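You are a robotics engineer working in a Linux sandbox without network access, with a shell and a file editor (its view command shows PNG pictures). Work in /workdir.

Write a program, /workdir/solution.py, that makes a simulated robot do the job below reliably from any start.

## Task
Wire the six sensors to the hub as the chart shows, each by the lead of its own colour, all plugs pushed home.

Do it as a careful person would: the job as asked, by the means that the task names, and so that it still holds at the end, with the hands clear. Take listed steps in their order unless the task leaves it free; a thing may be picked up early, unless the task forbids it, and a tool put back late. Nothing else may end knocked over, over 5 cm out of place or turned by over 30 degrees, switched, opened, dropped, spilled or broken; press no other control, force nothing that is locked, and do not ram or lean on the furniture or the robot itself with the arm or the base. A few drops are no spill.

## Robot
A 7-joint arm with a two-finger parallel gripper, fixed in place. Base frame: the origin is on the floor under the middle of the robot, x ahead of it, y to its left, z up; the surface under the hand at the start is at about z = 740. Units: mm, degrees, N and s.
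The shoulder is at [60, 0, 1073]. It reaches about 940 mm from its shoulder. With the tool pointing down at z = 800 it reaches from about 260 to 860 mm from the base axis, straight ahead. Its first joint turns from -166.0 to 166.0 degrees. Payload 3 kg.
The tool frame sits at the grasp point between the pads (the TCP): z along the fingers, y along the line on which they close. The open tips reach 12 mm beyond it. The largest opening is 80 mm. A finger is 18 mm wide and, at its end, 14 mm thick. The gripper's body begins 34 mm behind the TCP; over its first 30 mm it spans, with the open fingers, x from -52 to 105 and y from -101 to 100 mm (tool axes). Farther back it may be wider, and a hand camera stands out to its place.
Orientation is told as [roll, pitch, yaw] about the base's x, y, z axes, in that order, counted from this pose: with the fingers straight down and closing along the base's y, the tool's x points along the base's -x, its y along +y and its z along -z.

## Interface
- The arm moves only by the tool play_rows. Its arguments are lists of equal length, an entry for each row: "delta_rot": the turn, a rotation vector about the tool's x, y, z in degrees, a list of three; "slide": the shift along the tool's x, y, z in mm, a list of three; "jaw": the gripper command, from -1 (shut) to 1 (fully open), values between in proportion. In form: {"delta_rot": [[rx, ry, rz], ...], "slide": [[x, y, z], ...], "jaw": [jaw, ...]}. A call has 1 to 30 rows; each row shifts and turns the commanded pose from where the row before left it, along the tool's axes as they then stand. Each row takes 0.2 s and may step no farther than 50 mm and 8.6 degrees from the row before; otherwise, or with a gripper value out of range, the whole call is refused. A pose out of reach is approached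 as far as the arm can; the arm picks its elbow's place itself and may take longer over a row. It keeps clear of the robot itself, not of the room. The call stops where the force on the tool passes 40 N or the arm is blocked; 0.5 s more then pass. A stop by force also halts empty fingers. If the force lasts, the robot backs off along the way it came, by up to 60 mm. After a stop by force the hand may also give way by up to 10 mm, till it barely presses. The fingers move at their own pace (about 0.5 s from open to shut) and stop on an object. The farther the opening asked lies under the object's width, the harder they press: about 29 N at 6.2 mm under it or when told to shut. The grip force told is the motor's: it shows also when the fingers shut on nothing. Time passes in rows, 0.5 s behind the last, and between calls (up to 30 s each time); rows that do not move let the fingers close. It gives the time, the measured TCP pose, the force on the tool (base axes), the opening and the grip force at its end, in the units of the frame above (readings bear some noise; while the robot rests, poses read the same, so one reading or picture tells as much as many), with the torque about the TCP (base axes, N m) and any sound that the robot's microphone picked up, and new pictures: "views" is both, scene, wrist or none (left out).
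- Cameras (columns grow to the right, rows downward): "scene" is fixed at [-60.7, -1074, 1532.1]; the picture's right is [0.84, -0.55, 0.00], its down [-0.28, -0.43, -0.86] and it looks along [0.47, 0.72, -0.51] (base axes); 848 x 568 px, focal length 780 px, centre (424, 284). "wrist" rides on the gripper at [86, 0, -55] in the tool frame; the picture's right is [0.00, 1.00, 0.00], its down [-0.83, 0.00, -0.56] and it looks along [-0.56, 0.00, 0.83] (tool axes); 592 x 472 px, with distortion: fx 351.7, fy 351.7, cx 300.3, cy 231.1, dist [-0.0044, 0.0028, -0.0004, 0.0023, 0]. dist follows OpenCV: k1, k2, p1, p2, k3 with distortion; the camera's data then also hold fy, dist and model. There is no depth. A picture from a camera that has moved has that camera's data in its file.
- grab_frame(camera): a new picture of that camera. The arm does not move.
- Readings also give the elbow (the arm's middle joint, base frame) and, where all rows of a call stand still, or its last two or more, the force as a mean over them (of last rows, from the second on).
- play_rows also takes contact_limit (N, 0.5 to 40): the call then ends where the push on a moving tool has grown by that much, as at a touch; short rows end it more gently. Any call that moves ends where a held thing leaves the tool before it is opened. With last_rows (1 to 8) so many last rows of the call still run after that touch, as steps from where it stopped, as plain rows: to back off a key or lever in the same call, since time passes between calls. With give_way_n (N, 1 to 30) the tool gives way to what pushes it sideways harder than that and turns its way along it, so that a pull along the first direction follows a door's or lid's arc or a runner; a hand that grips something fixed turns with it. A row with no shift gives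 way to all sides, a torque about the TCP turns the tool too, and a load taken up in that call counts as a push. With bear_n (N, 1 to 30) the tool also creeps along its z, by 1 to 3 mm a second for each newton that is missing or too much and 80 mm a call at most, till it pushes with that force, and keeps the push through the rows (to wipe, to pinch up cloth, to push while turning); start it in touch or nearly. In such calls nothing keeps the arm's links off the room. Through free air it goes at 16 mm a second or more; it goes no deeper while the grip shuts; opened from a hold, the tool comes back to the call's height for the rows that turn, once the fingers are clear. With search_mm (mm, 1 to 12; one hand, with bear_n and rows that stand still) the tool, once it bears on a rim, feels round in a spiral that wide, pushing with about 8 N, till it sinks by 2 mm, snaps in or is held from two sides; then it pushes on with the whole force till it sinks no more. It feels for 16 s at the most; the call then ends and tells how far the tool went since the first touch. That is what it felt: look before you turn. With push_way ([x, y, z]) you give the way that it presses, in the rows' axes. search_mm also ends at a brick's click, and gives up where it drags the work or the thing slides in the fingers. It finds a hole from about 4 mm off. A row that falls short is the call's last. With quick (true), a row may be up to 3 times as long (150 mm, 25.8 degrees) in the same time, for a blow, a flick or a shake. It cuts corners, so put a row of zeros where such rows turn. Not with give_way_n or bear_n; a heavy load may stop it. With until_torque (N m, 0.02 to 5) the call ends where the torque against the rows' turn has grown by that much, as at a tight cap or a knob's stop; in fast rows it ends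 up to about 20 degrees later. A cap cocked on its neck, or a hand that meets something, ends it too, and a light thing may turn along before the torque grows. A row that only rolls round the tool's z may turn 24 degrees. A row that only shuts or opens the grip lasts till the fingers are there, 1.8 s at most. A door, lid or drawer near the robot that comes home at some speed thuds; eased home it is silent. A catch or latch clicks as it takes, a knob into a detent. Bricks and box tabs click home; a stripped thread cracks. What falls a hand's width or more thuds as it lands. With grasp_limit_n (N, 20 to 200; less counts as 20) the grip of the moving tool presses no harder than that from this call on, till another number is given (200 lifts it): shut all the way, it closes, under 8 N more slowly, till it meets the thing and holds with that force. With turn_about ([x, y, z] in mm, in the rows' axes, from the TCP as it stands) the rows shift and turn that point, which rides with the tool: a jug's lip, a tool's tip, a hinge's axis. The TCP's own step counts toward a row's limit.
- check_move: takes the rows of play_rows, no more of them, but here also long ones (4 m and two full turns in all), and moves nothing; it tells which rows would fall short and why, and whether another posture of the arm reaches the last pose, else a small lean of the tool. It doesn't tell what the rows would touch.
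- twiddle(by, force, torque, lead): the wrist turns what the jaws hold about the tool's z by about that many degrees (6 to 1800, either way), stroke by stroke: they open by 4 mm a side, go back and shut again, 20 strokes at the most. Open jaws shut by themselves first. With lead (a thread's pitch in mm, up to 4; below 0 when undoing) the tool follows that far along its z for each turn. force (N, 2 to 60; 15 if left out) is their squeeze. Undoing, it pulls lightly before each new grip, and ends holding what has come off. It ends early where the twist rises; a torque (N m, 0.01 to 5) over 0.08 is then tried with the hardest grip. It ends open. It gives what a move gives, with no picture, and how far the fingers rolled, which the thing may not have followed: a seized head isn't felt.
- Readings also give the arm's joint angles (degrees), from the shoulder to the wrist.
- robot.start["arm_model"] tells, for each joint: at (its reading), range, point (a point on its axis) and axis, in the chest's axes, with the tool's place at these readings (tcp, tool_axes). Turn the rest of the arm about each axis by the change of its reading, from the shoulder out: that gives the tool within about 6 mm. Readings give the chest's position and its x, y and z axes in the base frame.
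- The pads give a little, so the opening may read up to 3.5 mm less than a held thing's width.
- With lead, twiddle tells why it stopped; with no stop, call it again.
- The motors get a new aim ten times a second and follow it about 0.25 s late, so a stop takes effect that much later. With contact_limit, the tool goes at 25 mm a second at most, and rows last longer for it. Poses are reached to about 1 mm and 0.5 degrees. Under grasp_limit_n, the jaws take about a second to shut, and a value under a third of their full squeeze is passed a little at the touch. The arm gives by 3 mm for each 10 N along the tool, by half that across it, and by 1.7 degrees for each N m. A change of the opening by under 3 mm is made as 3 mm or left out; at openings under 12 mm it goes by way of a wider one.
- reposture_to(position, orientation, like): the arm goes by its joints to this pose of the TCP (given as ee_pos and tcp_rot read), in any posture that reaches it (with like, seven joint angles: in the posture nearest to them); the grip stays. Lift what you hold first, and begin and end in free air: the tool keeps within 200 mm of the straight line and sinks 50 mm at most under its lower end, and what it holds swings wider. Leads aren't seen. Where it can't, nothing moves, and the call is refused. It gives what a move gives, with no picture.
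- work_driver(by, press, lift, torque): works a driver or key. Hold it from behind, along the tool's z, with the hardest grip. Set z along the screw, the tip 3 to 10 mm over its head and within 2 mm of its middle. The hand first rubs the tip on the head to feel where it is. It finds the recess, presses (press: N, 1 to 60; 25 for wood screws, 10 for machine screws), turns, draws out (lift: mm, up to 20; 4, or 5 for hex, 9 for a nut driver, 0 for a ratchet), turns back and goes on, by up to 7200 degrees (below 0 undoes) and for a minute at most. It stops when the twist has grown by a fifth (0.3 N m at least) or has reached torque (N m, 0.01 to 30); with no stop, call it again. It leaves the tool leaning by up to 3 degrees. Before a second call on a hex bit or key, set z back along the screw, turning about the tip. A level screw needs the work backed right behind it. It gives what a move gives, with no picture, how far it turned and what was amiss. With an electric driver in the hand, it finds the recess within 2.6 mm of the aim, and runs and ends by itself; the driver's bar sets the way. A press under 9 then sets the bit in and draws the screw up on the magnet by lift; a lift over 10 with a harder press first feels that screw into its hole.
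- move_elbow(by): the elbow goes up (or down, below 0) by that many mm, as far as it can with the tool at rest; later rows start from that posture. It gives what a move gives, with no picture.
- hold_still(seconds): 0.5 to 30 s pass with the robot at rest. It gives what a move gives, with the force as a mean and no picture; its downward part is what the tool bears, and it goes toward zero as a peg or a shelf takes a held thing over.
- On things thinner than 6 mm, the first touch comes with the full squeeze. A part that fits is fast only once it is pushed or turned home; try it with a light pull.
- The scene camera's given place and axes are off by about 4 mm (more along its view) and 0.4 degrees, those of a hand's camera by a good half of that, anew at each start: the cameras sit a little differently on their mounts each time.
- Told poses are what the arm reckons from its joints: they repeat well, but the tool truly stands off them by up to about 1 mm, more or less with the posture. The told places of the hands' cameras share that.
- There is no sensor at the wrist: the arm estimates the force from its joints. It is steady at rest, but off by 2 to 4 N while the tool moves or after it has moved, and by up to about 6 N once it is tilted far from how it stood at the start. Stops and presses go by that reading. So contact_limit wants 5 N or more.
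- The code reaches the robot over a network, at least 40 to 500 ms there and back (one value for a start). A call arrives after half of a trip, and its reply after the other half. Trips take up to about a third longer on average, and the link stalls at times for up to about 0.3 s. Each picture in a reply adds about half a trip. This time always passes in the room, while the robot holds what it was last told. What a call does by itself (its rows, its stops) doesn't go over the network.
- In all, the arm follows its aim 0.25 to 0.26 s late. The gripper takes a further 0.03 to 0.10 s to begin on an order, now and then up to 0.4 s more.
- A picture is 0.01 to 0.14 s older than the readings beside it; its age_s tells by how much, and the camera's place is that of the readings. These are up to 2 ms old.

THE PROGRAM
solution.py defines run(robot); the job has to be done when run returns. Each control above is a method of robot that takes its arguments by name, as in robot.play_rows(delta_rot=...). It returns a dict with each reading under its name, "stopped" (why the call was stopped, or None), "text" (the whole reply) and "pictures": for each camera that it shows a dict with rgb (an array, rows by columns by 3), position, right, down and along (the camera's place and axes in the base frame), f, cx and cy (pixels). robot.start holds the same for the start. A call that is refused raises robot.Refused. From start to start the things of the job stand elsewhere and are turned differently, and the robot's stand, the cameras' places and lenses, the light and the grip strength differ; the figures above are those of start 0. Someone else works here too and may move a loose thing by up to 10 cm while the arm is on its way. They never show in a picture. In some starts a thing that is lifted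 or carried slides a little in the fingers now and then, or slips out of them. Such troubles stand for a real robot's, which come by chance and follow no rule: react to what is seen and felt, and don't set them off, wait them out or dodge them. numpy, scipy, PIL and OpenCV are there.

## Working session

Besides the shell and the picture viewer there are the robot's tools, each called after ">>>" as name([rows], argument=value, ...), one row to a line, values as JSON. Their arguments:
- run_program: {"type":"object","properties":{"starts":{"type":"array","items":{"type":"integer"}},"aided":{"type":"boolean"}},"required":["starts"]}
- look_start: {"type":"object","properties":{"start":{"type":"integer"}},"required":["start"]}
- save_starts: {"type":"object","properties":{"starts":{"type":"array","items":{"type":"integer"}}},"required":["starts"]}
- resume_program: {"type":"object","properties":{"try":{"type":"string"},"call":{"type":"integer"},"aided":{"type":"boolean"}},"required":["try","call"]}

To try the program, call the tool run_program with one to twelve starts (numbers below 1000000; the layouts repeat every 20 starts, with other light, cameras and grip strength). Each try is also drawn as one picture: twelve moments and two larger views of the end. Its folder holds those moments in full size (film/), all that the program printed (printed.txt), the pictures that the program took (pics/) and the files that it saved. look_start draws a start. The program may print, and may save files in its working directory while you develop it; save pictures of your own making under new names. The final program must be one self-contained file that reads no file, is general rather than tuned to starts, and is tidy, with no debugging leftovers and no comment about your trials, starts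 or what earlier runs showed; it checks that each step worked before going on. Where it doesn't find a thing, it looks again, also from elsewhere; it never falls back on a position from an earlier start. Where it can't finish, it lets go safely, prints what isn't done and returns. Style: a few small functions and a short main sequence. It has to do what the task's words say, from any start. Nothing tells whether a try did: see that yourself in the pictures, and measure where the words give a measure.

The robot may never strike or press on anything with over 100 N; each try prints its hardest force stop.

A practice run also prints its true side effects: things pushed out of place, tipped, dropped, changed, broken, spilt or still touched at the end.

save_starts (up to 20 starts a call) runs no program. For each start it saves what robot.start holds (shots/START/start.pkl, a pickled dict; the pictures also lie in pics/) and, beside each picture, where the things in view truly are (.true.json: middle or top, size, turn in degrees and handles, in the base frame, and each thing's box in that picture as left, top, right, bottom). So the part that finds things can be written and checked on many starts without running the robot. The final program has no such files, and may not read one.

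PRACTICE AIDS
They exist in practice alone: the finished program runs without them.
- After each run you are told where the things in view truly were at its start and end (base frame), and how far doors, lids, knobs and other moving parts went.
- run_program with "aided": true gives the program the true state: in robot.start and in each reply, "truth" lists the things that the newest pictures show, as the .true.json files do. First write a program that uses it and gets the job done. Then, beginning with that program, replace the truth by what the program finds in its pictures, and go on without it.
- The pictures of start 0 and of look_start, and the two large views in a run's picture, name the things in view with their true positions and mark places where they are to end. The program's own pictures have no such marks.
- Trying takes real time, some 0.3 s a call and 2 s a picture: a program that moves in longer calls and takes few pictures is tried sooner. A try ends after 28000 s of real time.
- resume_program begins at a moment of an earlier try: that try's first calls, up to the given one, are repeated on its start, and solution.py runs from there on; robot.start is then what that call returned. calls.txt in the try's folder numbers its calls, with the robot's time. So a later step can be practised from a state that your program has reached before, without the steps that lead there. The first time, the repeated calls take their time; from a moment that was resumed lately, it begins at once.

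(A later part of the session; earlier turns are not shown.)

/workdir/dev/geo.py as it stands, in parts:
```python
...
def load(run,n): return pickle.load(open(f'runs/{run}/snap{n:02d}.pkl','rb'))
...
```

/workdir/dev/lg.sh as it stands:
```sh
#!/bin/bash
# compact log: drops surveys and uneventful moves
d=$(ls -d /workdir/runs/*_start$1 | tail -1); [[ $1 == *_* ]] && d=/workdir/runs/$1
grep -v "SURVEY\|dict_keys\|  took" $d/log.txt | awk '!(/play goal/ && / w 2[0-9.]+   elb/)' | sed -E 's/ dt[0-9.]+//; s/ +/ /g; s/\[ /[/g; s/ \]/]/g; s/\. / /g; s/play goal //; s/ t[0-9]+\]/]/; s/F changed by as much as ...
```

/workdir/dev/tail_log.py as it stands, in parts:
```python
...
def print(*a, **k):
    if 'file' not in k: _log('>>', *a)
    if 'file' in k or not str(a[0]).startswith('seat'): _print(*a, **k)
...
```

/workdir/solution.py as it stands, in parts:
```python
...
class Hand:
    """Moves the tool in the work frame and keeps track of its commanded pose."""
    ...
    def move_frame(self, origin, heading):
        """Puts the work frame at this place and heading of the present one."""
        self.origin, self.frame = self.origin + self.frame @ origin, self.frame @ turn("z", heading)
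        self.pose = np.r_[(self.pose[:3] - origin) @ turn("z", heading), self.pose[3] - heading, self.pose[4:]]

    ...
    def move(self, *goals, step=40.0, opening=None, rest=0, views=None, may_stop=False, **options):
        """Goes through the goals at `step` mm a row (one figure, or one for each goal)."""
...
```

```bash
cd /workdir && dev/lg.sh 16 190 | head -120
```

```text
[7] rig [703.8 321.5 740.8] 45.06 mount [-3.4 -0.3 -10.2 -0 0.4 0.]
[8] chart v 9 {'orange': 5, 'white': 3, 'yellow': 6, 'red': 1, 'green': 4, 'blue': 2}
[11] JOB red[-23.8 109 7.4] h-15.2 p-0.1 q1.00 -> 175
[14] site v13 red[-24.3 108.3 8.] h-15.7 p-2.1 q0.98 TRUE d[-0.5 0.8 -1.8] h-16 t90 27 2684 27
[14] grip cost14.3 [-64.3 119.8 13.9 -15.7 6 0.] 16 False [0 0 1.5]
[16] [-64.3 119.8 13.9 -15.7 6 0.] off [-0.3 -0.2 0.5 0.2 0 0.2] F [1.3 1.1 -0.2] w 16.3 elb 1256
[20] [-111.8 90.6 17.8 0 5.8 0.] off [-0.2 -0.3 0.1 -0.1 0.1 -0.3] F [0.9 1.3 0.6] w 3.3 elb 1276
[22] LAID red [-120.5 90.6 103 -0.1 5.8 -0.2]
[25] JOB red[-49.5 29 7.4] h-23.3 p-0.0 q0.98 -> 175
[28] site v20 red[-50.3 28.6 8.1] h-22.1 p-0.9 q0.99 TRUE d[-0.1 -0 -1.] h-23 t90 26 1515 63
[28] grip cost0.0 [-56.1 31 15.2 -22.1 18.1 0.] 28 True [0 0 1.5]
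[34] held v24 red[-46 173.7 42.7] h-0.0 p1.6 q0.68 exp d [0 1.2 -0.] h-0.0 p-0.0 TRUE d[0 0.5 -1.5] h-1 t91 w 13.9
[36] [-14.9 176.2 49.7 -0 17.4 0.] off [-7 -0.7 0.2 0 -0.5 -0.] F [-24.7 -0.8 6.5] w 13.9 snap elb 1261
[37] HOME red 175
[42] JOB orange[-27.3 -212.1 7.4] h-0.0 p-0.0 q1.00 -> -335
[45] site v28 orange[-28 -212.7 7.9] h0.4 p-1.3 q0.98 25 1719 63
[45] grip cost7.4 [-38.1 -212.7 15.5 0.4 22.7 0.] 28 True [0.2 -32 18.]
[51] held v32 orange[-46.1 -335.2 42.5] h-0.1 p0.1 q0.45 exp d [0 0.3 -0.4] h-0.1 p0.1 w 13.6
[53] [-18.9 -332.5 48.2 0 24.1 -18.] off [-6.8 -0.9 -1.6 0.3 -0.8 0.3] F [-20.8 7.5 0.2] w 14.1 snap elb 1080
[54] HOME orange -335
[59] JOB white[-80.3 -45.8 7.4] h-12.4 p0.0 q1.00 -> 19
[62] site v36 white[-80.9 -46.5 8.1] h-13.0 p-0.8 q0.93 TRUE d[-0.6 0.1 -2.] h-13 t90 25 1286 36
[62] grip cost0.0 [-87.1 -45.1 15.2 -13 18.2 0.] 28 True [0 0 1.5]
[68] held v40 white[-46.4 17.5 42.4] h-0.3 p2.9 q0.58 exp d [0 0.9 -0.1] h-0.3 p0.1 TRUE d[-0.5 0.4 -1.2] h-0 t92 w 13.9
[70] [-15.4 19.9 49.2 -0 16.3 0.] off [-6.6 -0.3 0 -0.1 -0.6 0.3] F [-18.1 0.4 4.3] w 13.9 snap elb 1239
[71] HOME white 19
[76] JOB blue[-68.5 163.6 7.4] h-20.6 p0.0 q0.94 -> 57
[79] site v44 blue[-68.2 162.9 7.6] h-18.8 p-1.7 q0.78 TRUE d[-0.4 0.1 -1.4] h-19 t90 25 3514 45
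[79] grip cost20.3 [-206.2 212.8 15.4 -21.3 20 0.] 16 False [0 0 1.5]
[81] [-206.2 212.8 15.4 -21.3 20 0.] off [-0.3 0.1 0.1 -0.2 0.1 -0.1] F [0.3 1.3 -0.1] w 15.6 elb 1278
[85] [-267.1 108.6 19.3 -0 19.8 0.] off [0.4 -0.1 0.3 -0.1 -0.1 0.] F [0.1 0.7 0.3] w 3.1 elb 1300
[87] LAID blue [-296.9 108.4 103.2 -0.1 19.8 -0.]
[88] [-204 280 275 0 0 0.] off [-64.1 -117.6 -118.8 0.1 13.7 0.2] F [0 0.4 -0.1] w 79.9 elb 1353
[89] [-204 0 275 0 0 0.] off [-63.8 159.1 -117.6 0.1 13.7 0.2] F [-0.4 1.1 0.2] w 79.9 elb 1353
[90] [-204 -280 275 0 0 0.] off [-62.2 420.2 -114.3 0.1 14 -0.3] F [0.1 0.8 -1.3] w 79.9 elb 1354
[90] JOB red[-39.2 141 7.4] h-27.9 p-0.1 q1.00 -> 95
[91] [-79.5 174.7 135 -55 0 0.] off [-185 -34.1 24.2 54.6 14 -0.3] F [0.9 1.2 -1.1] w 79.9 elb 1352
[92] [-117.9 155 105.8 0 16 0.] off [-101.5 -9.8 35 0 -0.8 0.] F [0.5 0.5 -0.2] w 79.9 elb 1329
[93] [-79.5 135.3 135 55 0 0.] off [-133.6 8.4 4.5 -52 15.3 -0.1] F [1 0.7 0.8] w 79.9 elb 1328
[93] site v51 red[-46.5 140.9 11.7] h-21.7 p-9.7 q0.99 TRUE d[6.2 0.8 -4.5] h-30 t90 24 8969 45
[93] grip cost28.6 [-49.3 141.6 19.1 -11.7 14.3 0.] 25 True [0 0 1.5]
[96] >> the fingers met something beside the red plug.
[99] [-204 280 275 0 0 0.] off [40.4 -132.1 -170.7 -1.6 17 -0.5] F [-0.1 -0.5 0.5] w 79.9 elb 1290
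[100] [-204 0 275 0 0 0.] off [36.6 141.9 -164.7 -1.6 17 -0.5] F [1.1 0.3 0.5] w 79.9 elb 1294
[101] [-204 -280 275 0 0 0.] off [34.1 403.9 -159.3 -1.5 17.1 -0.4] F [0 0.6 1.5] w 79.9 elb 1298
[101] JOB red[-39 140.6 7.4] h-28.9 p-0.2 q1.00 -> 95
[102] [-84.9 168.8 135 -35 0 0.] off [-84.5 -44.2 -20.1 33 17.1 -0.4] F [-0.2 0.9 1.4] w 79.9 elb 1297
[103] [-114.3 137.2 105.8 20 16 0.] off [-29.3 -6.1 3 -10.7 1.4 -0.5] F [-0.8 1 0.7] w 79.9 elb 1285
[104] [-71.5 131.9 135 75 0 0.] off [-70.5 -0.1 -25.9 -62.6 17.3 -0.5] F [0 1.3 -1.2] w 79.9 elb 1284
[104] site v58 red[-52.6 139.4 15.3] h-17.2 p-13.0 q0.98 TRUE d[12.3 2.3 -8.1] h-30 t90 22 8012 54
[104] grip cost14.2 [-57.7 140.9 23.5 -17.2 11 0.] 28 True [7.6 -2.4 1.5]
[107] >> the fingers met something beside the red plug.
[110] [-204 280 275 0 0 0.] off [64.6 -141.5 -166.8 8.4 17.4 -0.9] F [1.7 -0.4 0.1] w 80.1 elb 1283
[111] [-204 0 275 0 0 0.] off [60.1 132.8 -161.6 8.4 17.6 -1.3] F [0.6 0.6 -0.7] w 80.1 elb 1288
[112] [-204 -280 275 0 0 0.] off [56.6 402 -158.4 8.4 17.6 -1.3] F [0 1.3 -0.5] w 80.1 elb 1290
[112] JOB red[-38.8 140.6 7.4] h-28.8 p-0.1 q0.98 -> 95
[113] [-71.4 178.2 135 -75 0 0.] off [-75.8 -55.3 -18.4 81.5 17.6 -1.2] F [0.5 1.6 -0.1] w 80.1 elb 1290
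[114] [-114.2 172.9 105.8 -20 16 0.] off [-30.4 -43.6 7.9 23.3 2.2 -1.4] F [0.8 2 1.1] w 80.1 elb 1288
[115] [-84.8 141.3 135 35 0 0.] off [-58.9 -11.3 -21.3 -30.6 18.2 -1.4] F [0.9 0.6 0.5] w 80.1 elb 1288
[115] site v65 red[-51.7 139.7 15.2] h-18.9 p-11.6 q0.98 TRUE d[11.4 2 -8.1] h-30 t90 24 10345 63
[115] grip cost24.5 [-169.8 137.9 24.5 49 6 0.] 16 False [-10.5 -12.1 1.5]
[116] [-184 121.5 78 49 6 0.] off [29 5.1 31.6 -33.7 9.8 -1.2] F [1.4 1.6 0.4] w 15.8 elb 1288
[117] [-169.8 137.9 24.5 49 6 0.] off [-0.7 -10.9 41.6 -16 5.1 -1.5] F [-0.8 2.2 1.1] w 15.8 elb 1263
[117] >> the fingers met something beside the red plug.
[120] [-204 280 275 0 0 0.] off [25 -148.5 -183.4 31.9 11.5 -1.9] F [-1 1.8 0.6] w 79.9 elb 1283
[121] [-204 0 275 0 0 0.] off [22.7 126.6 -177.6 30.6 11.5 -2.2] F [-0.4 1.4 -0.3] w 79.9 elb 1288
[122] [-204 -280 275 0 0 0.] off [20.5 395.4 -174.1 29.6 11.5 -2.6] F [-0.6 -0.1 0.9] w 79.9 elb 1290
[122] JOB red[-38.8 141.1 7.4] h-28.6 p-0.0 q0.97 -> 95
[123] [-78.9 175.1 135 -55 0 0.] off [-102 -57.1 -34 81.6 11.5 -2.6] F [0.8 0.4 0.6] w 79.9 elb 1290
[124] [-117.3 155.4 105.8 0 16 0.] off [-45.4 -26.1 -4.2 18.6 -2.5 -2.3] F [-0.8 0.7 0.9] w 79.9 elb 1286
[125] [-78.9 135.8 135 55 0 0.] off [-83.4 -5.8 -33.2 -35.3 13.5 -2.3] F [-0.3 0.8 1.5] w 79.9 elb 1285
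[125] site v72 red[-38.4 141.2 7.] h-26.8 p-2.7 q0.98 TRUE d[-1.9 0.5 0.2] h-30 t90 29 11331 63
[125] grip cost25.2 [-176 135.5 38.2 67.9 20 0.] 26 False [-3 -7.4 1.5]
[127] >> the fingers met something beside the red plug.
[130] [-204 280 275 0 0 0.] off [14.8 -123.6 -142.3 38.5 14.8 -2.6] F [0.4 1.6 0.3] w 80.1 elb 1314
[131] [-204 0 275 0 0 0.] off [13.1 149.4 -137.5 36.5 14.7 -3.1] F [-0.5 -0.2 0.] w 80.1 elb 1317
[132] [-204 -280 275 0 0 0.] off [11.9 420.9 -135.4 35.5 14.7 -3.1] F [-0.6 -0.4 0.5] w 80.1 elb 1318
[132] JOB blue[-142 182.5 7.4] h42.1 p-0.1 q0.97 -> 57
[133] [-178 182.1 135 -55 0 0.] off [-13.8 -36.3 2.8 80.8 13.4 -3.3] F [0.5 1.3 1.4] w 80.1 elb 1320
[135] [-178 142.8 135 55 0 0.] off [-28.3 13.5 -22.1 -39.3 12 0.] F [-0.4 1.7 0.4] w 80.1 elb 1312
[135] site v79 blue[-142.3 182.1 8.] h39.3 p-7.2 q0.94 TRUE d[-1.2 -0.6 -0.8] h41 t87 25 5714 45
[135] grip cost24.2 [-261 109.3 13.9 1.1 6 0.] 16 False [0 0 1.5]
[136] [-267.8 109.2 78 1.1 6 0.] off [16.7 16.6 26.3 4.5 2.6 -0.2] F [0.7 0.4 0.4] w 16.3 elb 1318
[137] [-261 109.3 13.9 1.1 6 0.] off [0.1 -0.5 0.3 0.4 0 -0.2] F [0.7 0.4 0.8] w 16.3 elb 1269
[140] [-250.3 101.6 78 0 6 0.] off [-8.4 3 -1 0.5 0.4 0.1] F [-1.3 1.3 0.] w 3.1 elb 1299
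[141] [-259.2 101.6 17.9 0 6 0.] off [-0 -0.8 0.6 0.1 0 -0.2] F [-0.3 1.3 0.7] w 3.1 elb 1268
[143] LAID blue [-267.6 101.4 87.3 0.1 6.3 -0.1]
[144] [-204 280 275 0 0 0.] off [-63.2 -172 -183 0.1 7.1 -0.3] F [0.7 0.8 0.5] w 79.9 elb 1312
[145] [-204 0 275 0 0 0.] off [-62.9 105.7 -179.8 0.2 7.1 -0.3] F [-0.1 1.3 0.7] w 79.9 elb 1313
[146] [-204 -280 275 0 0 0.] off [-62.5 376.4 -177.2 0.6 7.5 -0.5] F [-0.6 0.7 -0.5] w 79.9 elb 1314
[146] JOB white[-57.5 188.2 7.4] h15.3 p0.2 q0.50 -> -255
[147] [-100.2 199.9 135 -55 0 0.] off [-164.2 -101.7 -36.9 54.5 7.5 -0.5] F [-0.6 0.6 0.1] w 79.9 elb 1313
[148] [-138.6 180.2 105.8 0 16 0.] off [-80.5 -50.8 -6.4 0.1 -4.5 -0.4] F [0.4 1.8 -0.1] w 79.9 elb 1304
[149] [-100.2 160.6 135 55 0 0.] off [-113.8 -30 -34.8 -51.7 11.6 -0.4] F [0 0.3 -0.4] w 79.9 elb 1303
[149] >> the white plug is not where it was seen.
[152] [-204 280 275 0 0 0.] off [-11.3 -146.7 -170.6 3.2 11.6 -0.4] F [0.6 0.3 -0.9] w 79.9 elb 1306
[153] [-204 0 275 0 0 0.] off [-11.6 130.4 -167.7 3.2 11.8 -0.9] F [0.8 0.8 -1.2] w 79.9 elb 1308
[154] [-204 -280 275 0 0 0.] off [-12.6 398.6 -164 3.2 12.2 -0.7] F [-0.4 0.3 -0.6] w 79.9 elb 1309
[154] JOB blue[-137.4 173.2 7.4] h38.3 p-0.3 q0.98 -> 57
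[155] [-174.7 174.3 135 -55 0 0.] off [-41.7 -54 -24.7 57.2 12.2 -0.7] F [-0.6 -0.1 -1.4] w 79.9 elb 1309
[157] [-174.7 135 135 55 0 0.] off [-28.5 14.1 -21.8 -39.8 12.1 -0.2] F [-1.2 1.2 0.3] w 79.9 elb 1310
[157] site v92 blue[-138.3 172.7 7.5] h35.5 p-7.8 q0.95 TRUE d[-1.7 -0.4 -0.3] h39 t87 27 7097 45
[157] grip cost29.9 [-269.2 100.2 13.9 11.1 6 0.] 16 False [0 0 1.5]
[159] [-269.2 100.2 13.9 11.1 6 0.] off [-0.2 -0.3 -0.4 -0.1 -0.1 0.2] F [-0.4 0.3 0.5] w 15.8 elb 1272
[162] [-246.8 99.4 78 0 5.9 0.] off [-6.9 0.5 -0.6 2.4 0.5 -0.4] F [-1 0 1.1] w 3.3 elb 1297
[163] [-255.8 99.4 17.9 0 5.9 0.] off [-0.4 -0.9 0.2 0 0.1 0.] F [0.1 0.6 1.1] w 3.3 elb 1267
[165] LAID blue [-265.9 99.3 86.7 -0.1 6.9 -0.1]
[166] [-204 280 275 0 0 0.] off [-61.3 -174.8 -183.1 0.4 7 -0.1] F [0.8 -0.1 1.3] w 79.6 elb 1311
[167] [-204 0 275 0 0 0.] off [-61.2 103.1 -180.3 0.4 7.4 -0.3] F [-1.1 0.1 0.7] w 79.6 elb 1313
[168] [-204 -280 275 0 0 0.] off [-59.6 374.2 -177 0.4 7.4 -0.3] F [0.4 1.1 1.1] w 79.6 elb 1312
[168] JOB white[-58.3 187.9 7.4] h12.3 p0.1 q0.62 -> -255
[169] [-107.3 195.3 135 -35 0 0.] off [-154.7 -98.6 -37.2 34.9 8 -0.5] F [0.4 0.2 1.3] w 79.6 elb 1314
[170] [-136.6 163.7 105.8 20 16 0.] off [-11.6 -5.7 -2.8 -1.8 -0.3 -0.1] F [-0.6 0.1 0.8] w 79.6 elb 1283
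[171] [-93.8 158.3 135 75 0 0.] off [-54 -0.1 -31.5 -54.1 15.9 -0.7] F [0.4 0.5 0.7] w 79.6 elb 1284
[171] >> the white plug is not where it was seen.
[173] [-204 280 275 0 0 0.] off [54.2 -118.6 -167.5 20.4 15.9 -0.7] F [0.3 0.6 0.4] w 79.6 elb 1288
[174] [-204 0 275 0 0 0.] off [50 155.8 -162.2 19.7 15.9 -1.] F [0.2 0.1 -0.2] w 79.6 elb 1292
[175] [-204 -280 275 0 0 0.] off [47.6 425 -159.3 19.1 15.9 -1.] F [0.8 -0.1 1.] w 79.6 elb 1294
[175] JOB blue[-129.9 176.6 7.4] h42.5 p-0.1 q0.96 -> 57
[176] [-165.8 176 135 -55 0 0.] off [8.1 -29.8 -20 71.2 15.6 -1.4] F [-0.5 0.2 1.4] w 79.6 elb 1295
```

```bash
cd /workdir && ls runs/009_start16; sed -n 85,93p runs/009_start16/calls.txt | cut -c1-400; python3 - <<'E'
import pickle
s=pickle.load(open('shots/16/start.pkl','rb'))
print(s.keys()); 
import pprint; pprint.pprint(s['arm_model'],width=200)
print(s['text'])
E
```

```text
calls.txt
film
film.png
log.txt
pics
printed.txt
solution.py
views.pkl
85 237.6 s play_rows
86 238.8 s play_rows
87 240.8 s play_rows
88 242.7 s play_rows
89 243.6 s play_rows
90 244.5 s play_rows
91 247.9 s play_rows
92 249.0 s play_rows
93 249.9 s play_rows
dict_keys(['stopped', 'text', 't', 'ee_pos', 'tcp_rot', 'contact_force', 'moment', 'grip_width', 'grip_force', 'joint angles', 'elbow', 'chest position', 'chest axes', 'pictures', 'arm_model'])
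{'at': [11.04, -29.32, -0.03, 156.6, -0.03, 52.73, 11.02],
 'axis': [[0.0, 0.0, 1.0], [-0.1915, 0.9815, 0.0], [-0.4807, -0.0938, 0.8719], [-0.191, 0.9816, 0.0003], [0.7811, 0.1521, -0.6057], [-0.1913, 0.9815, -0.0001], [0.0, -0.0001, -1.0]],
 'point': [[60.0, 0.0, 0.0], [60.0, 0.0, 0.0], [-91.9, -29.6, 275.5], [-21.3, -15.9, 315.9], [327.7, 52.0, 149.0], [327.7, 52.0, 149.0], [414.1, 68.9, 42.0]],
 'range': [[-164.0, 164.0], [-99.0, 99.0], [-164.0, 164.0], [6.0, 174.0], [-164.0, 164.0], [-33.0, 179.0], [-209.0, 119.0]],
 'slides': [False, False, False, False, False, False, False],
 'tcp': [414.1, 68.8, -58.0],
 'tool_axes': [[-1.0, -0.0002, 0.0], [-0.0002, 1.0, -0.0001], [0.0, -0.0001, -1.0]]}
t: 0.0
ee_pos: [414.1, 68.7, 1015.1]
tcp_rot: [0.0, 0.0, 0.0]
contact_force: [0.0, 0.0, 0.0]
moment: [0.0, 0.0, 0.0]
grip_width: 80.1
grip_force: 0.1
joint angles: [11.0, -29.3, 0.0, 156.6, 0.0, 52.7, 11.0]
elbow: [-21.1, -15.9, 1389.1]
chest position: [0.3, 0.0, 1073.0]
chest axes: [[1.0, 0.0, 0.0], [0.0, 1.0, 0.0], [0.0, 0.0, 1.0]]
```

View /workdir/runs/009_start16/film.png

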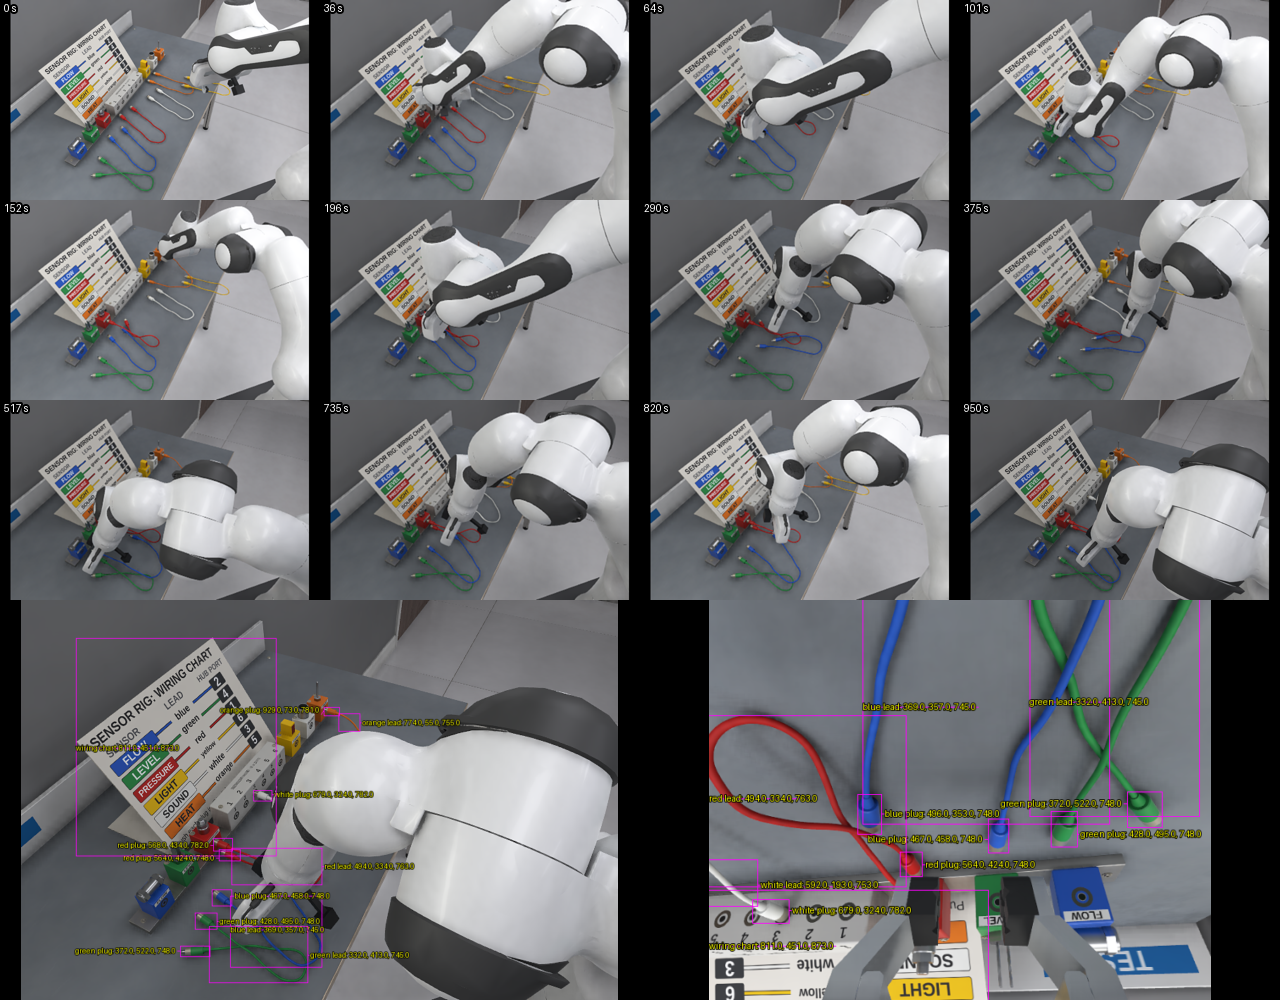

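```bash
cd /workdir && cp -r src v/src_009 && ls runs/009_start16/pics | head -5; cat runs/009_start16/pics/$(ls runs/009_start16/pics | grep json | sed -n 50p) | head -c 700; 
cat > /tmp/tail.py <<'E'

def run(robot):
    hand = Hand(robot)
    print(robot.start["text"])
    hand.move_frame(np.array([703.8, 321.5, 0.8]), 45.06)
    hand.move(np.array([-204, 280, 275, 0, 0, 0.]), may_stop=True)
    print(hand.reply["text"]); print(hand.reply.keys(), hand.reply["stopped"])
    hand.move(np.array([-204, 0, 275, 0, 0, 0.]), may_stop=True)
    print(hand.reply["text"])
    r = robot.check_move(delta_rot=[[0,0,0]], slide=[[0,0,-200]], jaw=[1]); print(r)
E
cat src/*.py /tmp/tail.py > solution.py; grep -c "off \[ *-\?[0-9]\{2,3\}\." runs/009_start*/log.txt
```

```text
000_scene.json
000_scene.png
000_wrist.json
000_wrist.png
001_wrist.json
{"position": [335.5, 176.5, 930.2], "right": [-0.7087, 0.7055, 0.0034], "down": [0.4748, 0.4734, 0.7419], "along": [0.5217, 0.5275, -0.6705], "f": 351.7, "cx": 300.3, "cy": 231.1, "fy": 351.7, "dist": [-0.0044, 0.0028, -0.0004, 0.0023, 0], "model": "radial", "age_s": 0.022}runs/009_start1/log.txt:3
runs/009_start10/log.txt:3
runs/009_start11/log.txt:0
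runs/009_start13/log.txt:0
runs/009_start15/log.txt:0
runs/009_start16/log.txt:218
runs/009_start17/log.txt:0
runs/009_start18/log.txt:15
runs/009_start2/log.txt:1
runs/009_start3/log.txt:0
runs/009_start6/log.txt:1
runs/009_start8/log.txt:0
```

>>> resume_program(try="009_start16", call=87)

```text
start 16: the program ran to its end; ended at 244 s after 3 calls; force stops 0; side effects: none; picture: runs/010_start16/film.png
truly, at the start (base frame, mm): blue lead middle [414.0, 364.0, 743.0]; blue plug middle [512.0, 446.0, 747.0], turned -64.0 degrees; blue plug middle [540.0, 388.0, 747.0], turned -64.0 degrees; green lead middle [332.0, 413.0, 745.0]; green plug middle [373.0, 521.0, 748.0], turned 167.0 degrees; green plug middle [428.0, 495.0, 747.0], turned 128.0 degrees; red lead middle [516.0, 293.0, 743.0]; red plug middle [609.0, 381.0, 747.0], turned -61.0 degrees; red plug middle [640.0, 325.0, 747.0], turned -61.0 degrees; yellow lead middle [657.0, -76.0, 742.0]; yellow plug middle [702.0, 43.0, 747.0], turned -35.0 degrees; yellow plug middle [755.0, 6.0, 747.0], turned -35.0 degrees; white lead middle [590.0, 138.0, 743.0]; white plug middle [679.0, 231.0, 747.0], turned -58.0 degrees; white plug middle [713.0, 177.0, 747.0], turned -58.0 degrees; orange lead middle [724.0, 86.0, 743.0]
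truly, at the end (base frame, mm): blue lead middle [426.0, 270.0, 745.0]; blue plug middle [465.0, 414.0, 748.0], turned -20.0 degrees; blue plug middle [474.0, 348.0, 748.0], turned -4.0 degrees; green lead middle [332.0, 413.0, 745.0]; green plug middle [373.0, 521.0, 748.0], turned 167.0 degrees; green plug middle [428.0, 495.0, 747.0], turned 128.0 degrees; red lead middle [492.0, 330.0, 754.0]; red plug middle [575.0, 393.0, 748.0], turned 105.0 degrees; red plug middle [568.0, 434.0, 782.0], turned 135.0 degrees; yellow lead middle [662.0, -75.0, 743.0]; white lead middle [592.0, 193.0, 753.0]; white plug middle [679.0, 324.0, 782.0], turned -45.0 degrees; white plug middle [714.0, 176.0, 748.0], turned -58.0 degrees; orange lead middle [774.0, 55.0, 755.0]; orange plug middle [787.0, 198.0, 748.0], turned -40.0 degrees; orange plug middle [929.0, 73.0, 781.0], turned -46.0 degrees
t: 240.8
ee_pos: [417.6, 187.3, 844.5]
tcp_rot: [-0.1, -19.9, 45.0]
contact_force: [0.6, 1.1, -0.5]
moment: [-0.04, 0.04, -0.07]
grip_width: 23.1
grip_force: 0.0
joint angles: [26.8, 11.9, -17.2, 151.6, -91.2, -14.5, 58.8]
elbow: [198.0, 42.0, 1365.9]
joints allow a turn about the tool's z of: [60.0, -340.0]
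chest position: [0.3, 0.0, 1073.0]
chest axes: [[1.0, 0.0, 0.0], [0.0, 1.0, 0.0], [0.0, 0.0, 1.0]]
t: 242.7
ee_pos: [399.4, 246.5, 896.9]
tcp_rot: [0.1, -13.7, 45.1]
contact_force: [-0.3, 0.1, 0.0]
moment: [-0.06, -0.19, -0.11]
grip_width: 79.9
grip_force: 0.1
joint angles: [86.8, 22.4, -64.7, 133.5, -129.8, -32.9, 119.0]
elbow: [143.1, 148.8, 1352.2]
out of reach, approached as far as the arm can: row 3 (row 3: joint 6, 7 at its end (1 is at the shoulder); short by 30.0 mm and 3.0 degrees)
joints allow a turn about the tool's z of: [0.0, -360.0]
chest position: [0.2, 0.0, 1073.0]
chest axes: [[1.0, 0.0001, 0.0], [-0.0001, 1.0, 0.0], [0.0, 0.0, 1.0]]
dict_keys(['stopped', 'text', 't', 'ee_pos', 'tcp_rot', 'contact_force', 'moment', 'grip_width', 'grip_force', 'joint angles', 'elbow', 'out of reach, approached as far as the arm can', "joints allow a turn about the tool's z of", 'chest position', 'chest axes', 'pictures']) None
t: 243.5
ee_pos: [401.8, 244.5, 898.0]
tcp_rot: [0.1, -13.7, 45.1]
contact_force: [-1.3, 0.2, 0.9]
moment: [-0.13, -0.19, -0.13]
grip_width: 79.9
grip_force: 0.1
joint angles: [86.3, 22.5, -64.7, 133.2, -129.8, -33.2, 118.6]
elbow: [144.0, 148.0, 1350.9]
out of reach, approached as far as the arm can: row 1 (row 1: joint 6, 7 at its end (1 is at the shoulder); short by 32.0 mm and 2.0 degrees)
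joints allow a turn about the tool's z of: [0.0, -360.0]
chest position: [0.3, 0.0, 1073.0]
chest axes: [[1.0, 0.0, 0.0], [0.0, 1.0, 0.0], [0.0, 0.0, 1.0]]
{'stopped': None, 'text': 'would fall short: row 1 (row 1: joint 6, 7 at its end (1 is at the shoulder); short by 192.0 mm and 1.0 degrees; another posture of the arm reaches the last pose)', 'would fall short': 'row 1 (row 1: joint 6, 7 at its end (1 is at the shoulder); short by 192.0 mm and 1.0 degrees; another posture of the arm reaches the last pose)', 'pictures': {}}
```

```bash
cd /workdir && dev/lg.sh 18 150 | grep -v "snap elb" | sed -n '1,400p' | awk 'NR>35' | sed -E 's/ elb [0-9]+//' | head -150
```

```text
[116] grip cost0.0 [-168.5 343.3 15.1 -17.4 16.4 0.] 28 True [0 0 1.5]
[122] held v65 green[-46.3 255.1 41.2] h-0.0 p2.7 q0.75 exp d [0 0.3 -0.3] h-0.0 p0.0 TRUE d[-0.7 1.3 -0.2] h0 t93 w 13.7
[125] HOME green 255
[130] JOB green[-188.3 246.5 7.4] h-51.7 p0.0 q0.98 -> -19
[133] site v69 green[-188.6 247.1 8.] h-51.3 p-0.7 q0.99 TRUE d[-0.5 1.1 0.] h-52 t90 26 1460 63
[133] grip cost0.1 [-192.6 252.1 15.2 -51.3 18.3 0.] 28 True [0 0 1.5]
[139] held v73 green[-46.3 -19.6 41.2] h-0.2 p0.6 q0.75 exp d [0 0.6 0.1] h-0.2 p0.0 TRUE d[-0.1 1.5 -0.2] h-1 t91 w 13.9
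[142] HOME green -19
[147] JOB orange[-113.2 -231.2 7.4] h-60.0 p-0.1 q0.93 -> -57
[150] site v77 orange[-113 -231.1 9.7] h-59.9 p-2.4 q0.94 15 2949 90
[150] grip cost18.3 [-133.7 -195.3 14.1 -32.5 6 0.] 26 False [8.6 13.5 18.]
[156] [-111.4 -160.3 17.9 0 5.9 0.] off [0.7 -0.6 0.1 0.1 0.3 -0.2] F [3.4 -2.7 0.9] w 3.6
[158] LAID orange [-120.5 -160.4 102.8 0.1 6.1 -0.1]
[161] JOB orange[-69.9 -172.7 7.4] h-14.8 p-0.0 q0.98 -> -57
[164] site v84 orange[-69.3 -171.8 9.] h-14.5 p-1.5 q0.99 28 1732 81
[164] grip cost0.1 [-75.1 -170.3 15.1 -14.5 17.5 0.] 28 True [0 0 1.5]
[170] held v88 orange[-46.4 -57.3 42.9] h-0.0 p3.2 q0.87 exp d [-0 0.3 -1.1] h-0.0 p-0.0 w 13.9
[172] [-14.1 -56.7 47.5 -0 15.9 0.] off [-9 0.3 -1.2 0.2 -0.4 0.1] F [-28.3 5.7 3.4] w 13.9
[175] held v89 orange[-46.4 -56.9 41.6] h0.0 p10.0 q0.82 exp d [-0 -0 0.7] h0.0 p0.2 w 13.9
[175] >> the orange plug sits askew in the fingers.
[177] [-78 -96.6 19 0 16.1 0.] off [-0.1 0.3 1.2 0 0 0.] F [2 0.4 1.1] w 13.9
[179] LAID orange [-102.3 -96.6 103.1 0 16.1 0.]
[182] JOB orange[-71.7 -97 7.4] h-10.6 p-0.0 q1.00 -> -57
[185] site v93 orange[-71.5 -96 9.1] h-9.4 p-0.9 q0.99 25 2340 72
[185] grip cost6.2 [-77.4 -95.1 15.2 -9.4 18.1 0.] 28 True [0 0 1.5]
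[191] held v97 orange[-46.6 -57.5 43.] h-0.1 p2.8 q0.87 exp d [0 0.3 -0.9] h-0.1 p0.1 w 13.9
[193] [-15 -56.7 48.1 -0 16 0.] off [-15.2 -0.8 -1.1 0.3 -0.8 -0.1] F [-6 1.5 1.8] w 13.9 row 14: LIM t
[196] held v98 orange[-45.4 -56.7 41.5] h-0.1 p0.9 q0.89 exp d [-0 -0.3 -0.1] h-0.1 p-0.2 w 13.9
[198] [-13.5 -57 48.1 -0 14.9 0.] off [-15.9 0.1 0.3 0.6 -0.5 0.1] F [-7.4 2.1 8.1] w 13.9 row 12: LIM t
[201] held v99 orange[-45.8 -56.9 41.9] h0.1 p5.5 q0.88 exp d [0 0 -0.5] h0.1 p0.1 w 13.9
[203] [-14.1 -57 46.2 0 9.5 0.] off [-14.1 -0.4 -2.6 0.3 -1.3 0.2] F [-7.9 1.9 3.5] w 14.1 row 15: LIM t
[206] held v100 orange[-45.1 -57.3 39.3] h-0.3 p3.7 q0.87 exp d [0 0.3 0.2] h-0.3 p-0.1 w 14.1
[206] >> the orange plug sits askew in the fingers.
[208] [-78 -97 18.3 0 9.4 0.] off [0.5 0.6 -0 0.2 0.1 0.] F [1.8 0 -0.9] w 13.9
[210] LAID orange [-91.8 -96.9 102.7 0.1 9.5 0.]
[213] JOB orange[-71.8 -99.7 7.4] h-3.9 p-0.0 q1.00 -> -57
[216] site v104 orange[-71.8 -98.4 8.9] h-3.5 p-0.1 q0.99 25 1974 72
[216] grip cost10.7 [-78 -98 15.3 -3.5 18.9 0.] 28 True [0 0 1.5]
[222] held v108 orange[-45.8 -57 42.6] h-0.2 p2.6 q0.86 exp d [-0 0.6 -1.3] h-0.2 p-0.1 w 13.9
[225] HOME orange -57
[230] JOB yellow[-169.3 -357.9 7.4] h-35.1 p-0.0 q0.98 -> -175
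[233] site v112 yellow[-169.3 -356.8 9.3] h-34.4 p-1.7 q0.99 TRUE d[-0.9 1.9 -2.3] h-35 t90 29 1982 117
[233] grip cost0.0 [-174.1 -353.5 15.1 -34.4 17.3 0.] 28 True [0 0 1.5]
[239] held v116 yellow[-45.7 -175.1 42.7] h0.3 p4.0 q0.74 exp d [0 0.3 -0.8] h0.3 p0.2 TRUE d[-1.1 0.8 -1.7] h0 t92 w 13.7
[241] [-15 -174.7 47.5 0 15.1 0.] off [-12.3 -0.3 -1.7 0.5 -0.5 0.2] F [-2.3 3.1 4.1] w 14.3 row 15: LIM t
[244] held v117 yellow[-46.5 -175.3 40.8] h-0.2 p9.1 q0.79 exp d [0 -0 0.3] h-0.2 p-0.1 TRUE d[-3.1 1 -1.8] h-1 t98 w 14.1
[244] >> the yellow plug sits askew in the fingers.
[246] [-78 -125 18.9 0 15 0.] off [-0.4 -0.5 0.1 -0.2 0.1 -0.1] F [2.2 1.2 0.7] w 14.1
[248] LAID yellow [-100.9 -124.7 102.9 -0.1 15 -0.1]
[251] JOB yellow[-145.6 -314 7.4] h-73.3 p0.0 q0.97 -> -175
[254] site v121 yellow[-145.7 -313.4 9.] h-72.9 p-1.5 q0.95 TRUE d[-0.5 2.4 -1.] h-74 t90 27 2064 99
[254] grip cost8.6 [-146.6 -310.6 15.2 -72.9 17.5 0.] 28 True [4.7 -15.3 1.5]
[260] held v125 yellow[-46.1 -175.4 42.3] h0.1 p3.4 q0.73 exp d [0 0.3 -0.5] h0.1 p0.1 TRUE d[-0.7 1.1 -2.3] h-1 t92 w 14.1
[262] [-11.7 -174.7 48.7 0 15.5 0.] off [-11.4 -0.3 0.3 0.4 -0.9 0.3] F [-4.5 3 3.8] w 14.1 row 15: LIM t
[265] held v126 yellow[-45.4 -175.6 39.8] h-0.2 p9.1 q0.72 exp d [0 0.3 1.3] h-0.2 p-0.1 TRUE d[-4.2 1.3 -0.8] h0 t94 w 14.1
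[265] >> the yellow plug sits askew in the fingers.
[267] [-98 -125 19 0 15.4 0.] off [12.3 -1.3 10.7 -0.2 0 -0.1] F [-0.4 0.8 1.1] w 14.1 row 12: LIM t
[269] LAID yellow [-105.9 -126.2 102.9 -0.2 15.4 -0.1]
[272] JOB yellow[-83.7 -137.7 7.4] h3.1 p0.0 q1.00 -> -95
[275] site v130 yellow[-83.3 -136.8 9.] h3.9 p-1.0 q0.98 TRUE d[-1.1 1.3 -1.] h4 t90 24 4454 99
[275] grip cost31.2 [-156.3 -139.8 15.4 10.1 20 0.] 16 False [7.9 1.4 1.5]
[277] [-156.3 -139.8 15.4 10.1 20 0.] off [5.8 0.7 4 0 -0.1 0.1] F [-1.4 0.3 4.1] w 15.8 row 16: LIM t
[277] >> the fingers met something beside the yellow plug.
[282] JOB yellow[-83 -137.4 7.4] h4.2 p-0.0 q1.00 -> -95
[285] site v137 yellow[-83.2 -136.9 9.3] h4.3 p-0.7 q0.99 TRUE d[-1.1 1.4 -1.3] h4 t90 24 4838 99
[285] grip cost26.4 [-205 -140.5 14.3 34.7 6 0.] 26 False [-31.2 -21.6 1.5]
[287] [-205 -140.5 14.3 34.7 6 0.] off [-30.7 -21.4 2.7 0.1 -0.1 0.2] F [0.1 1.4 2.1] w 26.2 row 17: LIM t
[287] >> the fingers met something beside the yellow plug.
[292] JOB yellow[-83.3 -139.1 7.4] h2.6 p-0.0 q1.00 -> -95
[295] site v144 yellow[-84.1 -139.1 9.2] h2.6 p-0.7 q0.98 TRUE d[-0.9 1.5 -1.2] h3 t90 28 4096 99
[295] grip cost24.4 [-222.6 -190.7 15.4 35.6 20 0.] 16 False [-13 -9.3 1.5]
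[297] [-222.6 -190.7 15.4 35.6 20 0.] off [-14 -10.4 3.5 0.1 -0.4 0.1] F [0.2 1.3 4.8] w 16.4 row 17: LIM t
[297] >> the fingers met something beside the yellow plug.
[302] JOB yellow[-84 -140.4 7.4] h1.7 p-0.0 q1.00 -> -95
[305] site v151 yellow[-83.5 -139.3 9.1] h2.2 p-1.4 q0.98 TRUE d[-0.9 0.9 -1.1] h2 t90 28 4445 99
[305] grip cost20.5 [-220.7 -186.4 13.9 30 6 0.] 16 False [0 0 1.5]
[307] [-220.7 -186.4 13.9 30 6 0.] off [0.1 -0.4 -0.1 0.3 -0.1 -0.1] F [0.4 1.6 1.6] w 16.0
[313] LAID yellow [-277.7 -110.6 102.8 0 5.9 -0.1]
[316] JOB yellow[-88.9 -112.8 7.4] h11.9 p-0.0 q0.96 -> -175
[319] site v158 yellow[-89.7 -113.1 8.9] h9.6 p-2.0 q0.88 TRUE d[-0.3 1.7 -1.] h10 t90 25 4066 99
[319] grip cost20.9 [-188.8 -134.7 13.9 14.4 6 0.] 16 False [-8.1 -13.8 18.]
[321] [-188.8 -134.7 13.9 14.4 6 0.] off [-0 -1 0.6 -0.2 0 -0.1] F [-0.4 0.8 0.6] w 16.2
[325] [-230.8 -114.6 17.9 -0 6 0.] off [3 0.3 1.9 0.3 0.5 -0.1] F [0.1 1.2 3.3] w 3.4 row 16: LIM t
[327] LAID yellow [-237.1 -114.4 102.4 0.1 6.3 -0.1]
[330] JOB yellow[-121.6 -86.8 7.4] h10.8 p-0.0 q0.96 -> -175
[333] site v165 yellow[-121.7 -86 8.7] h9.9 p-0.5 q0.98 TRUE d[-0.9 1.3 -0.7] h10 t90 25 3200 90
[333] grip cost17.4 [-124.9 -86.2 15.2 -0.1 18.5 0.] 25 True [0 0 1.5]
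[339] held v169 yellow[-46.4 -175.3 42.5] h-0.1 p2.3 q0.69 exp d [0 0.3 -0.6] h-0.1 p0.1 TRUE d[-0.4 1 -1.5] h-1 t90 w 14.1
[342] HOME yellow -175
[347] JOB orange[-143.1 -245.7 7.4] h-51.6 p-0.0 q0.97 -> -335
[350] site v173 orange[-143.2 -245.7 9.2] h-51.4 p-1.0 q0.60 29 2469 108
[350] grip cost17.2 [-203.4 -163.1 13.9 -56.5 6 0.] 16 False [0 0 1.5]
[352] [-203.4 -163.1 13.9 -56.5 6 0.] off [0.1 0.1 0.2 -0.1 0 0.] F [-1.4 2 2.3] w 16.2
[355] [-263.5 -302.4 78 0 5.9 0.] off [4.2 3.6 -0.6 0.2 0.4 0.2] F [8.8 9.6 -0.6] w 3.8
[356] [-272.5 -302.4 17.9 0 5.9 0.] off [15.3 5.9 0.4 0.4 0.8 0.6] F [3.9 4.7 2.2] w 3.6 row 16: LIM t
[358] LAID orange [-266.8 -297.1 103 0.4 6.7 0.6]
[361] JOB orange[-207.3 -282.4 7.4] h-40.8 p-0.0 q0.94 -> -335
[364] site v180 orange[-207.1 -281.8 9.1] h-39.7 p-1.8 q0.93 20 1447 90
[364] grip cost5.4 [-214.1 -276.5 15.1 -29.7 17.2 0.] 31 True [-13.9 7.9 1.5]
[366] [-214.1 -276.5 15.1 -29.7 17.2 0.] off [-0.8 -0.1 0.2 -0.2 0.1 0.] F [-0.8 1.1 0.] w 31.3
[368] >> the orange plug was not caught squarely.
[373] JOB orange[-208.9 -283.1 7.4] h-37.6 p-0.1 q0.92 -> -335
[376] site v187 orange[-208.8 -282.8 9.2] h-36.8 p-1.4 q0.93 20 1001 90
[376] grip cost8.9 [-215.9 -277.5 15.2 -36.8 17.6 0.] 28 True [-12.8 9.6 1.5]
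[380] [-244.7 -256 78 -36.8 17.6 0.] off [2.7 1.9 -0.2 0.1 0.3 0.1] F [6.5 3.1 -1.5] w 16.2
[382] held v191 orange[-46.5 -335.9 43.2] h-0.3 p3.7 q0.59 exp d [0 0.9 -1.] h-0.3 p-0.1 w 15.3
[384] [-17.7 -334.1 48.1 0 15 0.] off [-8.6 1.3 -5.3 0.3 -1 -0.] F [-20.2 8.8 -3.5] w 15.5
[385] [-26.7 -334.1 48.1 0 15 0.] off [-1.6 2.1 -2.5 0.3 -0.3 -0.] F [-3.4 5.4 -4.5] w 15.5
[387] held v192 orange[-46.8 -334.9 43.9] h-0.1 p8.1 q0.65 exp d [-0 0 -2.] h-0.1 p-0.0 w 15.5
[387] >> the orange plug sits askew in the fingers.
[389] [-78 -334 18.9 0 15 0.] off [-0.4 0.4 0.5 -0.1 0.1 0.1] F [0.7 -0.3 -0.4] w 15.5
[391] LAID orange [-101.1 -334 103 -0 15.1 0.1]
[394] JOB orange[-71.9 -347.4 7.4] h-21.6 p0.0 q0.91 -> -335
[397] site v196 orange[-72.5 -346.6 8.8] h-23.1 p-2.6 q0.92 20 1159 90
[397] grip cost14.9 [-80.6 -343.5 15.1 -13.1 16.4 0.] 25 True [-7.8 1.8 1.5]
[403] held v200 orange[-45.7 -335.2 43.9] h-0.1 p3.8 q0.65 exp d [0 0.3 -2.] h-0.1 p0.0 w 13.9
[405] [-17.3 -334.7 47.4 -0 15.2 0.] off [-12 -2.7 -2.4 -0.1 -1 0.1] F [-32.3 7.4 3.2] w 13.9
[408] held v201 orange[-46 -335.3 40.2] h0.0 p7.0 q0.58 exp d [0 0.3 1.5] h0.0 p-0.1 w 13.9
[408] >> the orange plug sits askew in the fingers.
[410] [-118 -334.8 18.9 -0 15.1 0.] off [-0.1 0.1 0.5 0 0 0.] F [1.1 -0.4 1.] w 14.1
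[412] LAID orange [-140.8 -334.8 103.1 0 15.1 0.]
[415] JOB yellow[-49 -159.8 7.4] h79.1 p-0.2 q0.94 -> -95
[418] site v205 yellow[-53.7 -158.1 14.6] h63.0 p-24.5 q0.95 TRUE d[-0.2 0.7 -1.6] h31 t66 31 1618 90
[418] grip cost23.2 [-116.5 -254 56.1 65.9 6 0.] 16 False [0 0 1.5]
[420] [-116.5 -254 56.1 65.9 6 0.] off [0.2 -0.3 -0 -0 0.3 -0.1] F [-0.4 -0.4 1.] w 15.5
[424] [-183 -142.9 17.8 -0 5.6 0.] off [1.8 -0.5 1.8 0.3 0.3 -0.3] F [3.1 -0.4 3.4] w 3.4
[426] LAID yellow [-190.8 -142.9 102.7 0.1 5.8 -0.1]
[428] [-204 0 275 0 0 0.] off [0.2 0.1 -0.6 -0.2 -0.2 0.] F [-1.1 0.4 -0.1] w 80.0 thud
[429] JOB yellow[-192 54.3 7.4] h60.7 p-0.0 q0.98 -> -95
[432] site v212 yellow[-191.9 54.7 8.8] h61.0 p0.1 q0.98 TRUE d[-0.4 0.5 -0.8] h61 t90 28 821 99
[432] grip cost24.3 [-212.6 18.7 13.9 58.3 6 0.] 16 False [0 0 1.5]
[434] [-212.6 18.7 13.9 58.3 6 0.] off [0.2 0.4 0.1 -0.2 -0.2 0.] F [-1.6 0.2 2.] w 15.8
[438] [-241.1 -1.8 17.8 0 5.8 0.] off [0 -0.4 0.1 0.1 0.2 0.3] F [0.4 1.3 -0.5] w 3.4
[440] LAID yellow [-249.8 -2.2 102.9 0.1 5.9 0.2]
[443] JOB yellow[-210.8 16.8 7.4] h40.7 p-0.0 q0.98 -> -95
[446] site v219 yellow[-210.7 17.3 8.7] h40.4 p-1.9 q0.98 TRUE d[-0.6 0.4 -0.7] h41 t90 30 483 90
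[446] grip cost16.2 [-215.4 13.7 15.1 30.4 17.1 0.] 31 True [0 0 1.5]
[448] [-215.4 13.7 15.1 30.4 17.1 0.] off [0.1 -0.5 -0.1 0.1 0 0.2] F [-0.5 1.6 2.2] w 31.1
[452] held v223 yellow[-47 -96.2 43.4] h0.0 p1.7 q0.83 exp d [0 0.6 -1.2] h0.0 p0.1 TRUE d[1.5 1.1 -2.4] h0 t91 w 13.9
[454] [-14.7 -94.4 47 0 17.4 0.] off [-14.7 -0.5 -1.5 0.3 -1 0.3] F [-6.6 2.5 7.6] w 13.9 row 14: LIM t
[457] held v224 yellow[-46.2 -95.3 41.6] h-0.2 p7.6 q0.83 exp d [-0 0 0.1] h-0.2 p0.0 TRUE d[-0.8 1.6 -1.6] h2 t98 w 13.9
[460] HOME yellow -95
[465] JOB orange[-103.8 -326.5 7.4] h-22.1 p-0.0 q0.98 -> -335
[468] site v228 orange[-103.7 -326 9.3] h-21.5 p-0.5 q0.99 20 475 99
[468] grip cost16.1 [-112 -322.7 15.2 -21.5 18.5 0.] 28 True [0 0 1.5]
[474] held v232 orange[-45.9 -335.3 42.] h-0.1 p3.3 q0.65 exp d [0 0.3 -0.1] h-0.1 p0.0 w 13.9
[476] [-17.3 -334.7 49.4 -0 16 0.] off [-12.6 -0.9 -3.2 0 -0.8 0.4] F [-2.4 1.1 1.2] w 13.9 row 15: F passed its limit at 40 N (the read
[479] held v233 orange[-45.5 -335.6 41.4] h-0.1 p4.8 q0.68 exp d [0 -0 0.5] h-0.1 p-0.1 w 13.9
[481] [-15.1 -334.7 50.6 -0 11.1 0.] off [-13.7 -1.6 1.1 0.5 -0.7 0.5] F [-5.7 3 2.9] w 13.9 row 15: LIM t
[484] held v234 orange[-45.7 -335.8 41.1] h-0.1 p2.1 q0.66 exp d [0 0.3 0.] h-0.1 p-0.0 w 13.9
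```

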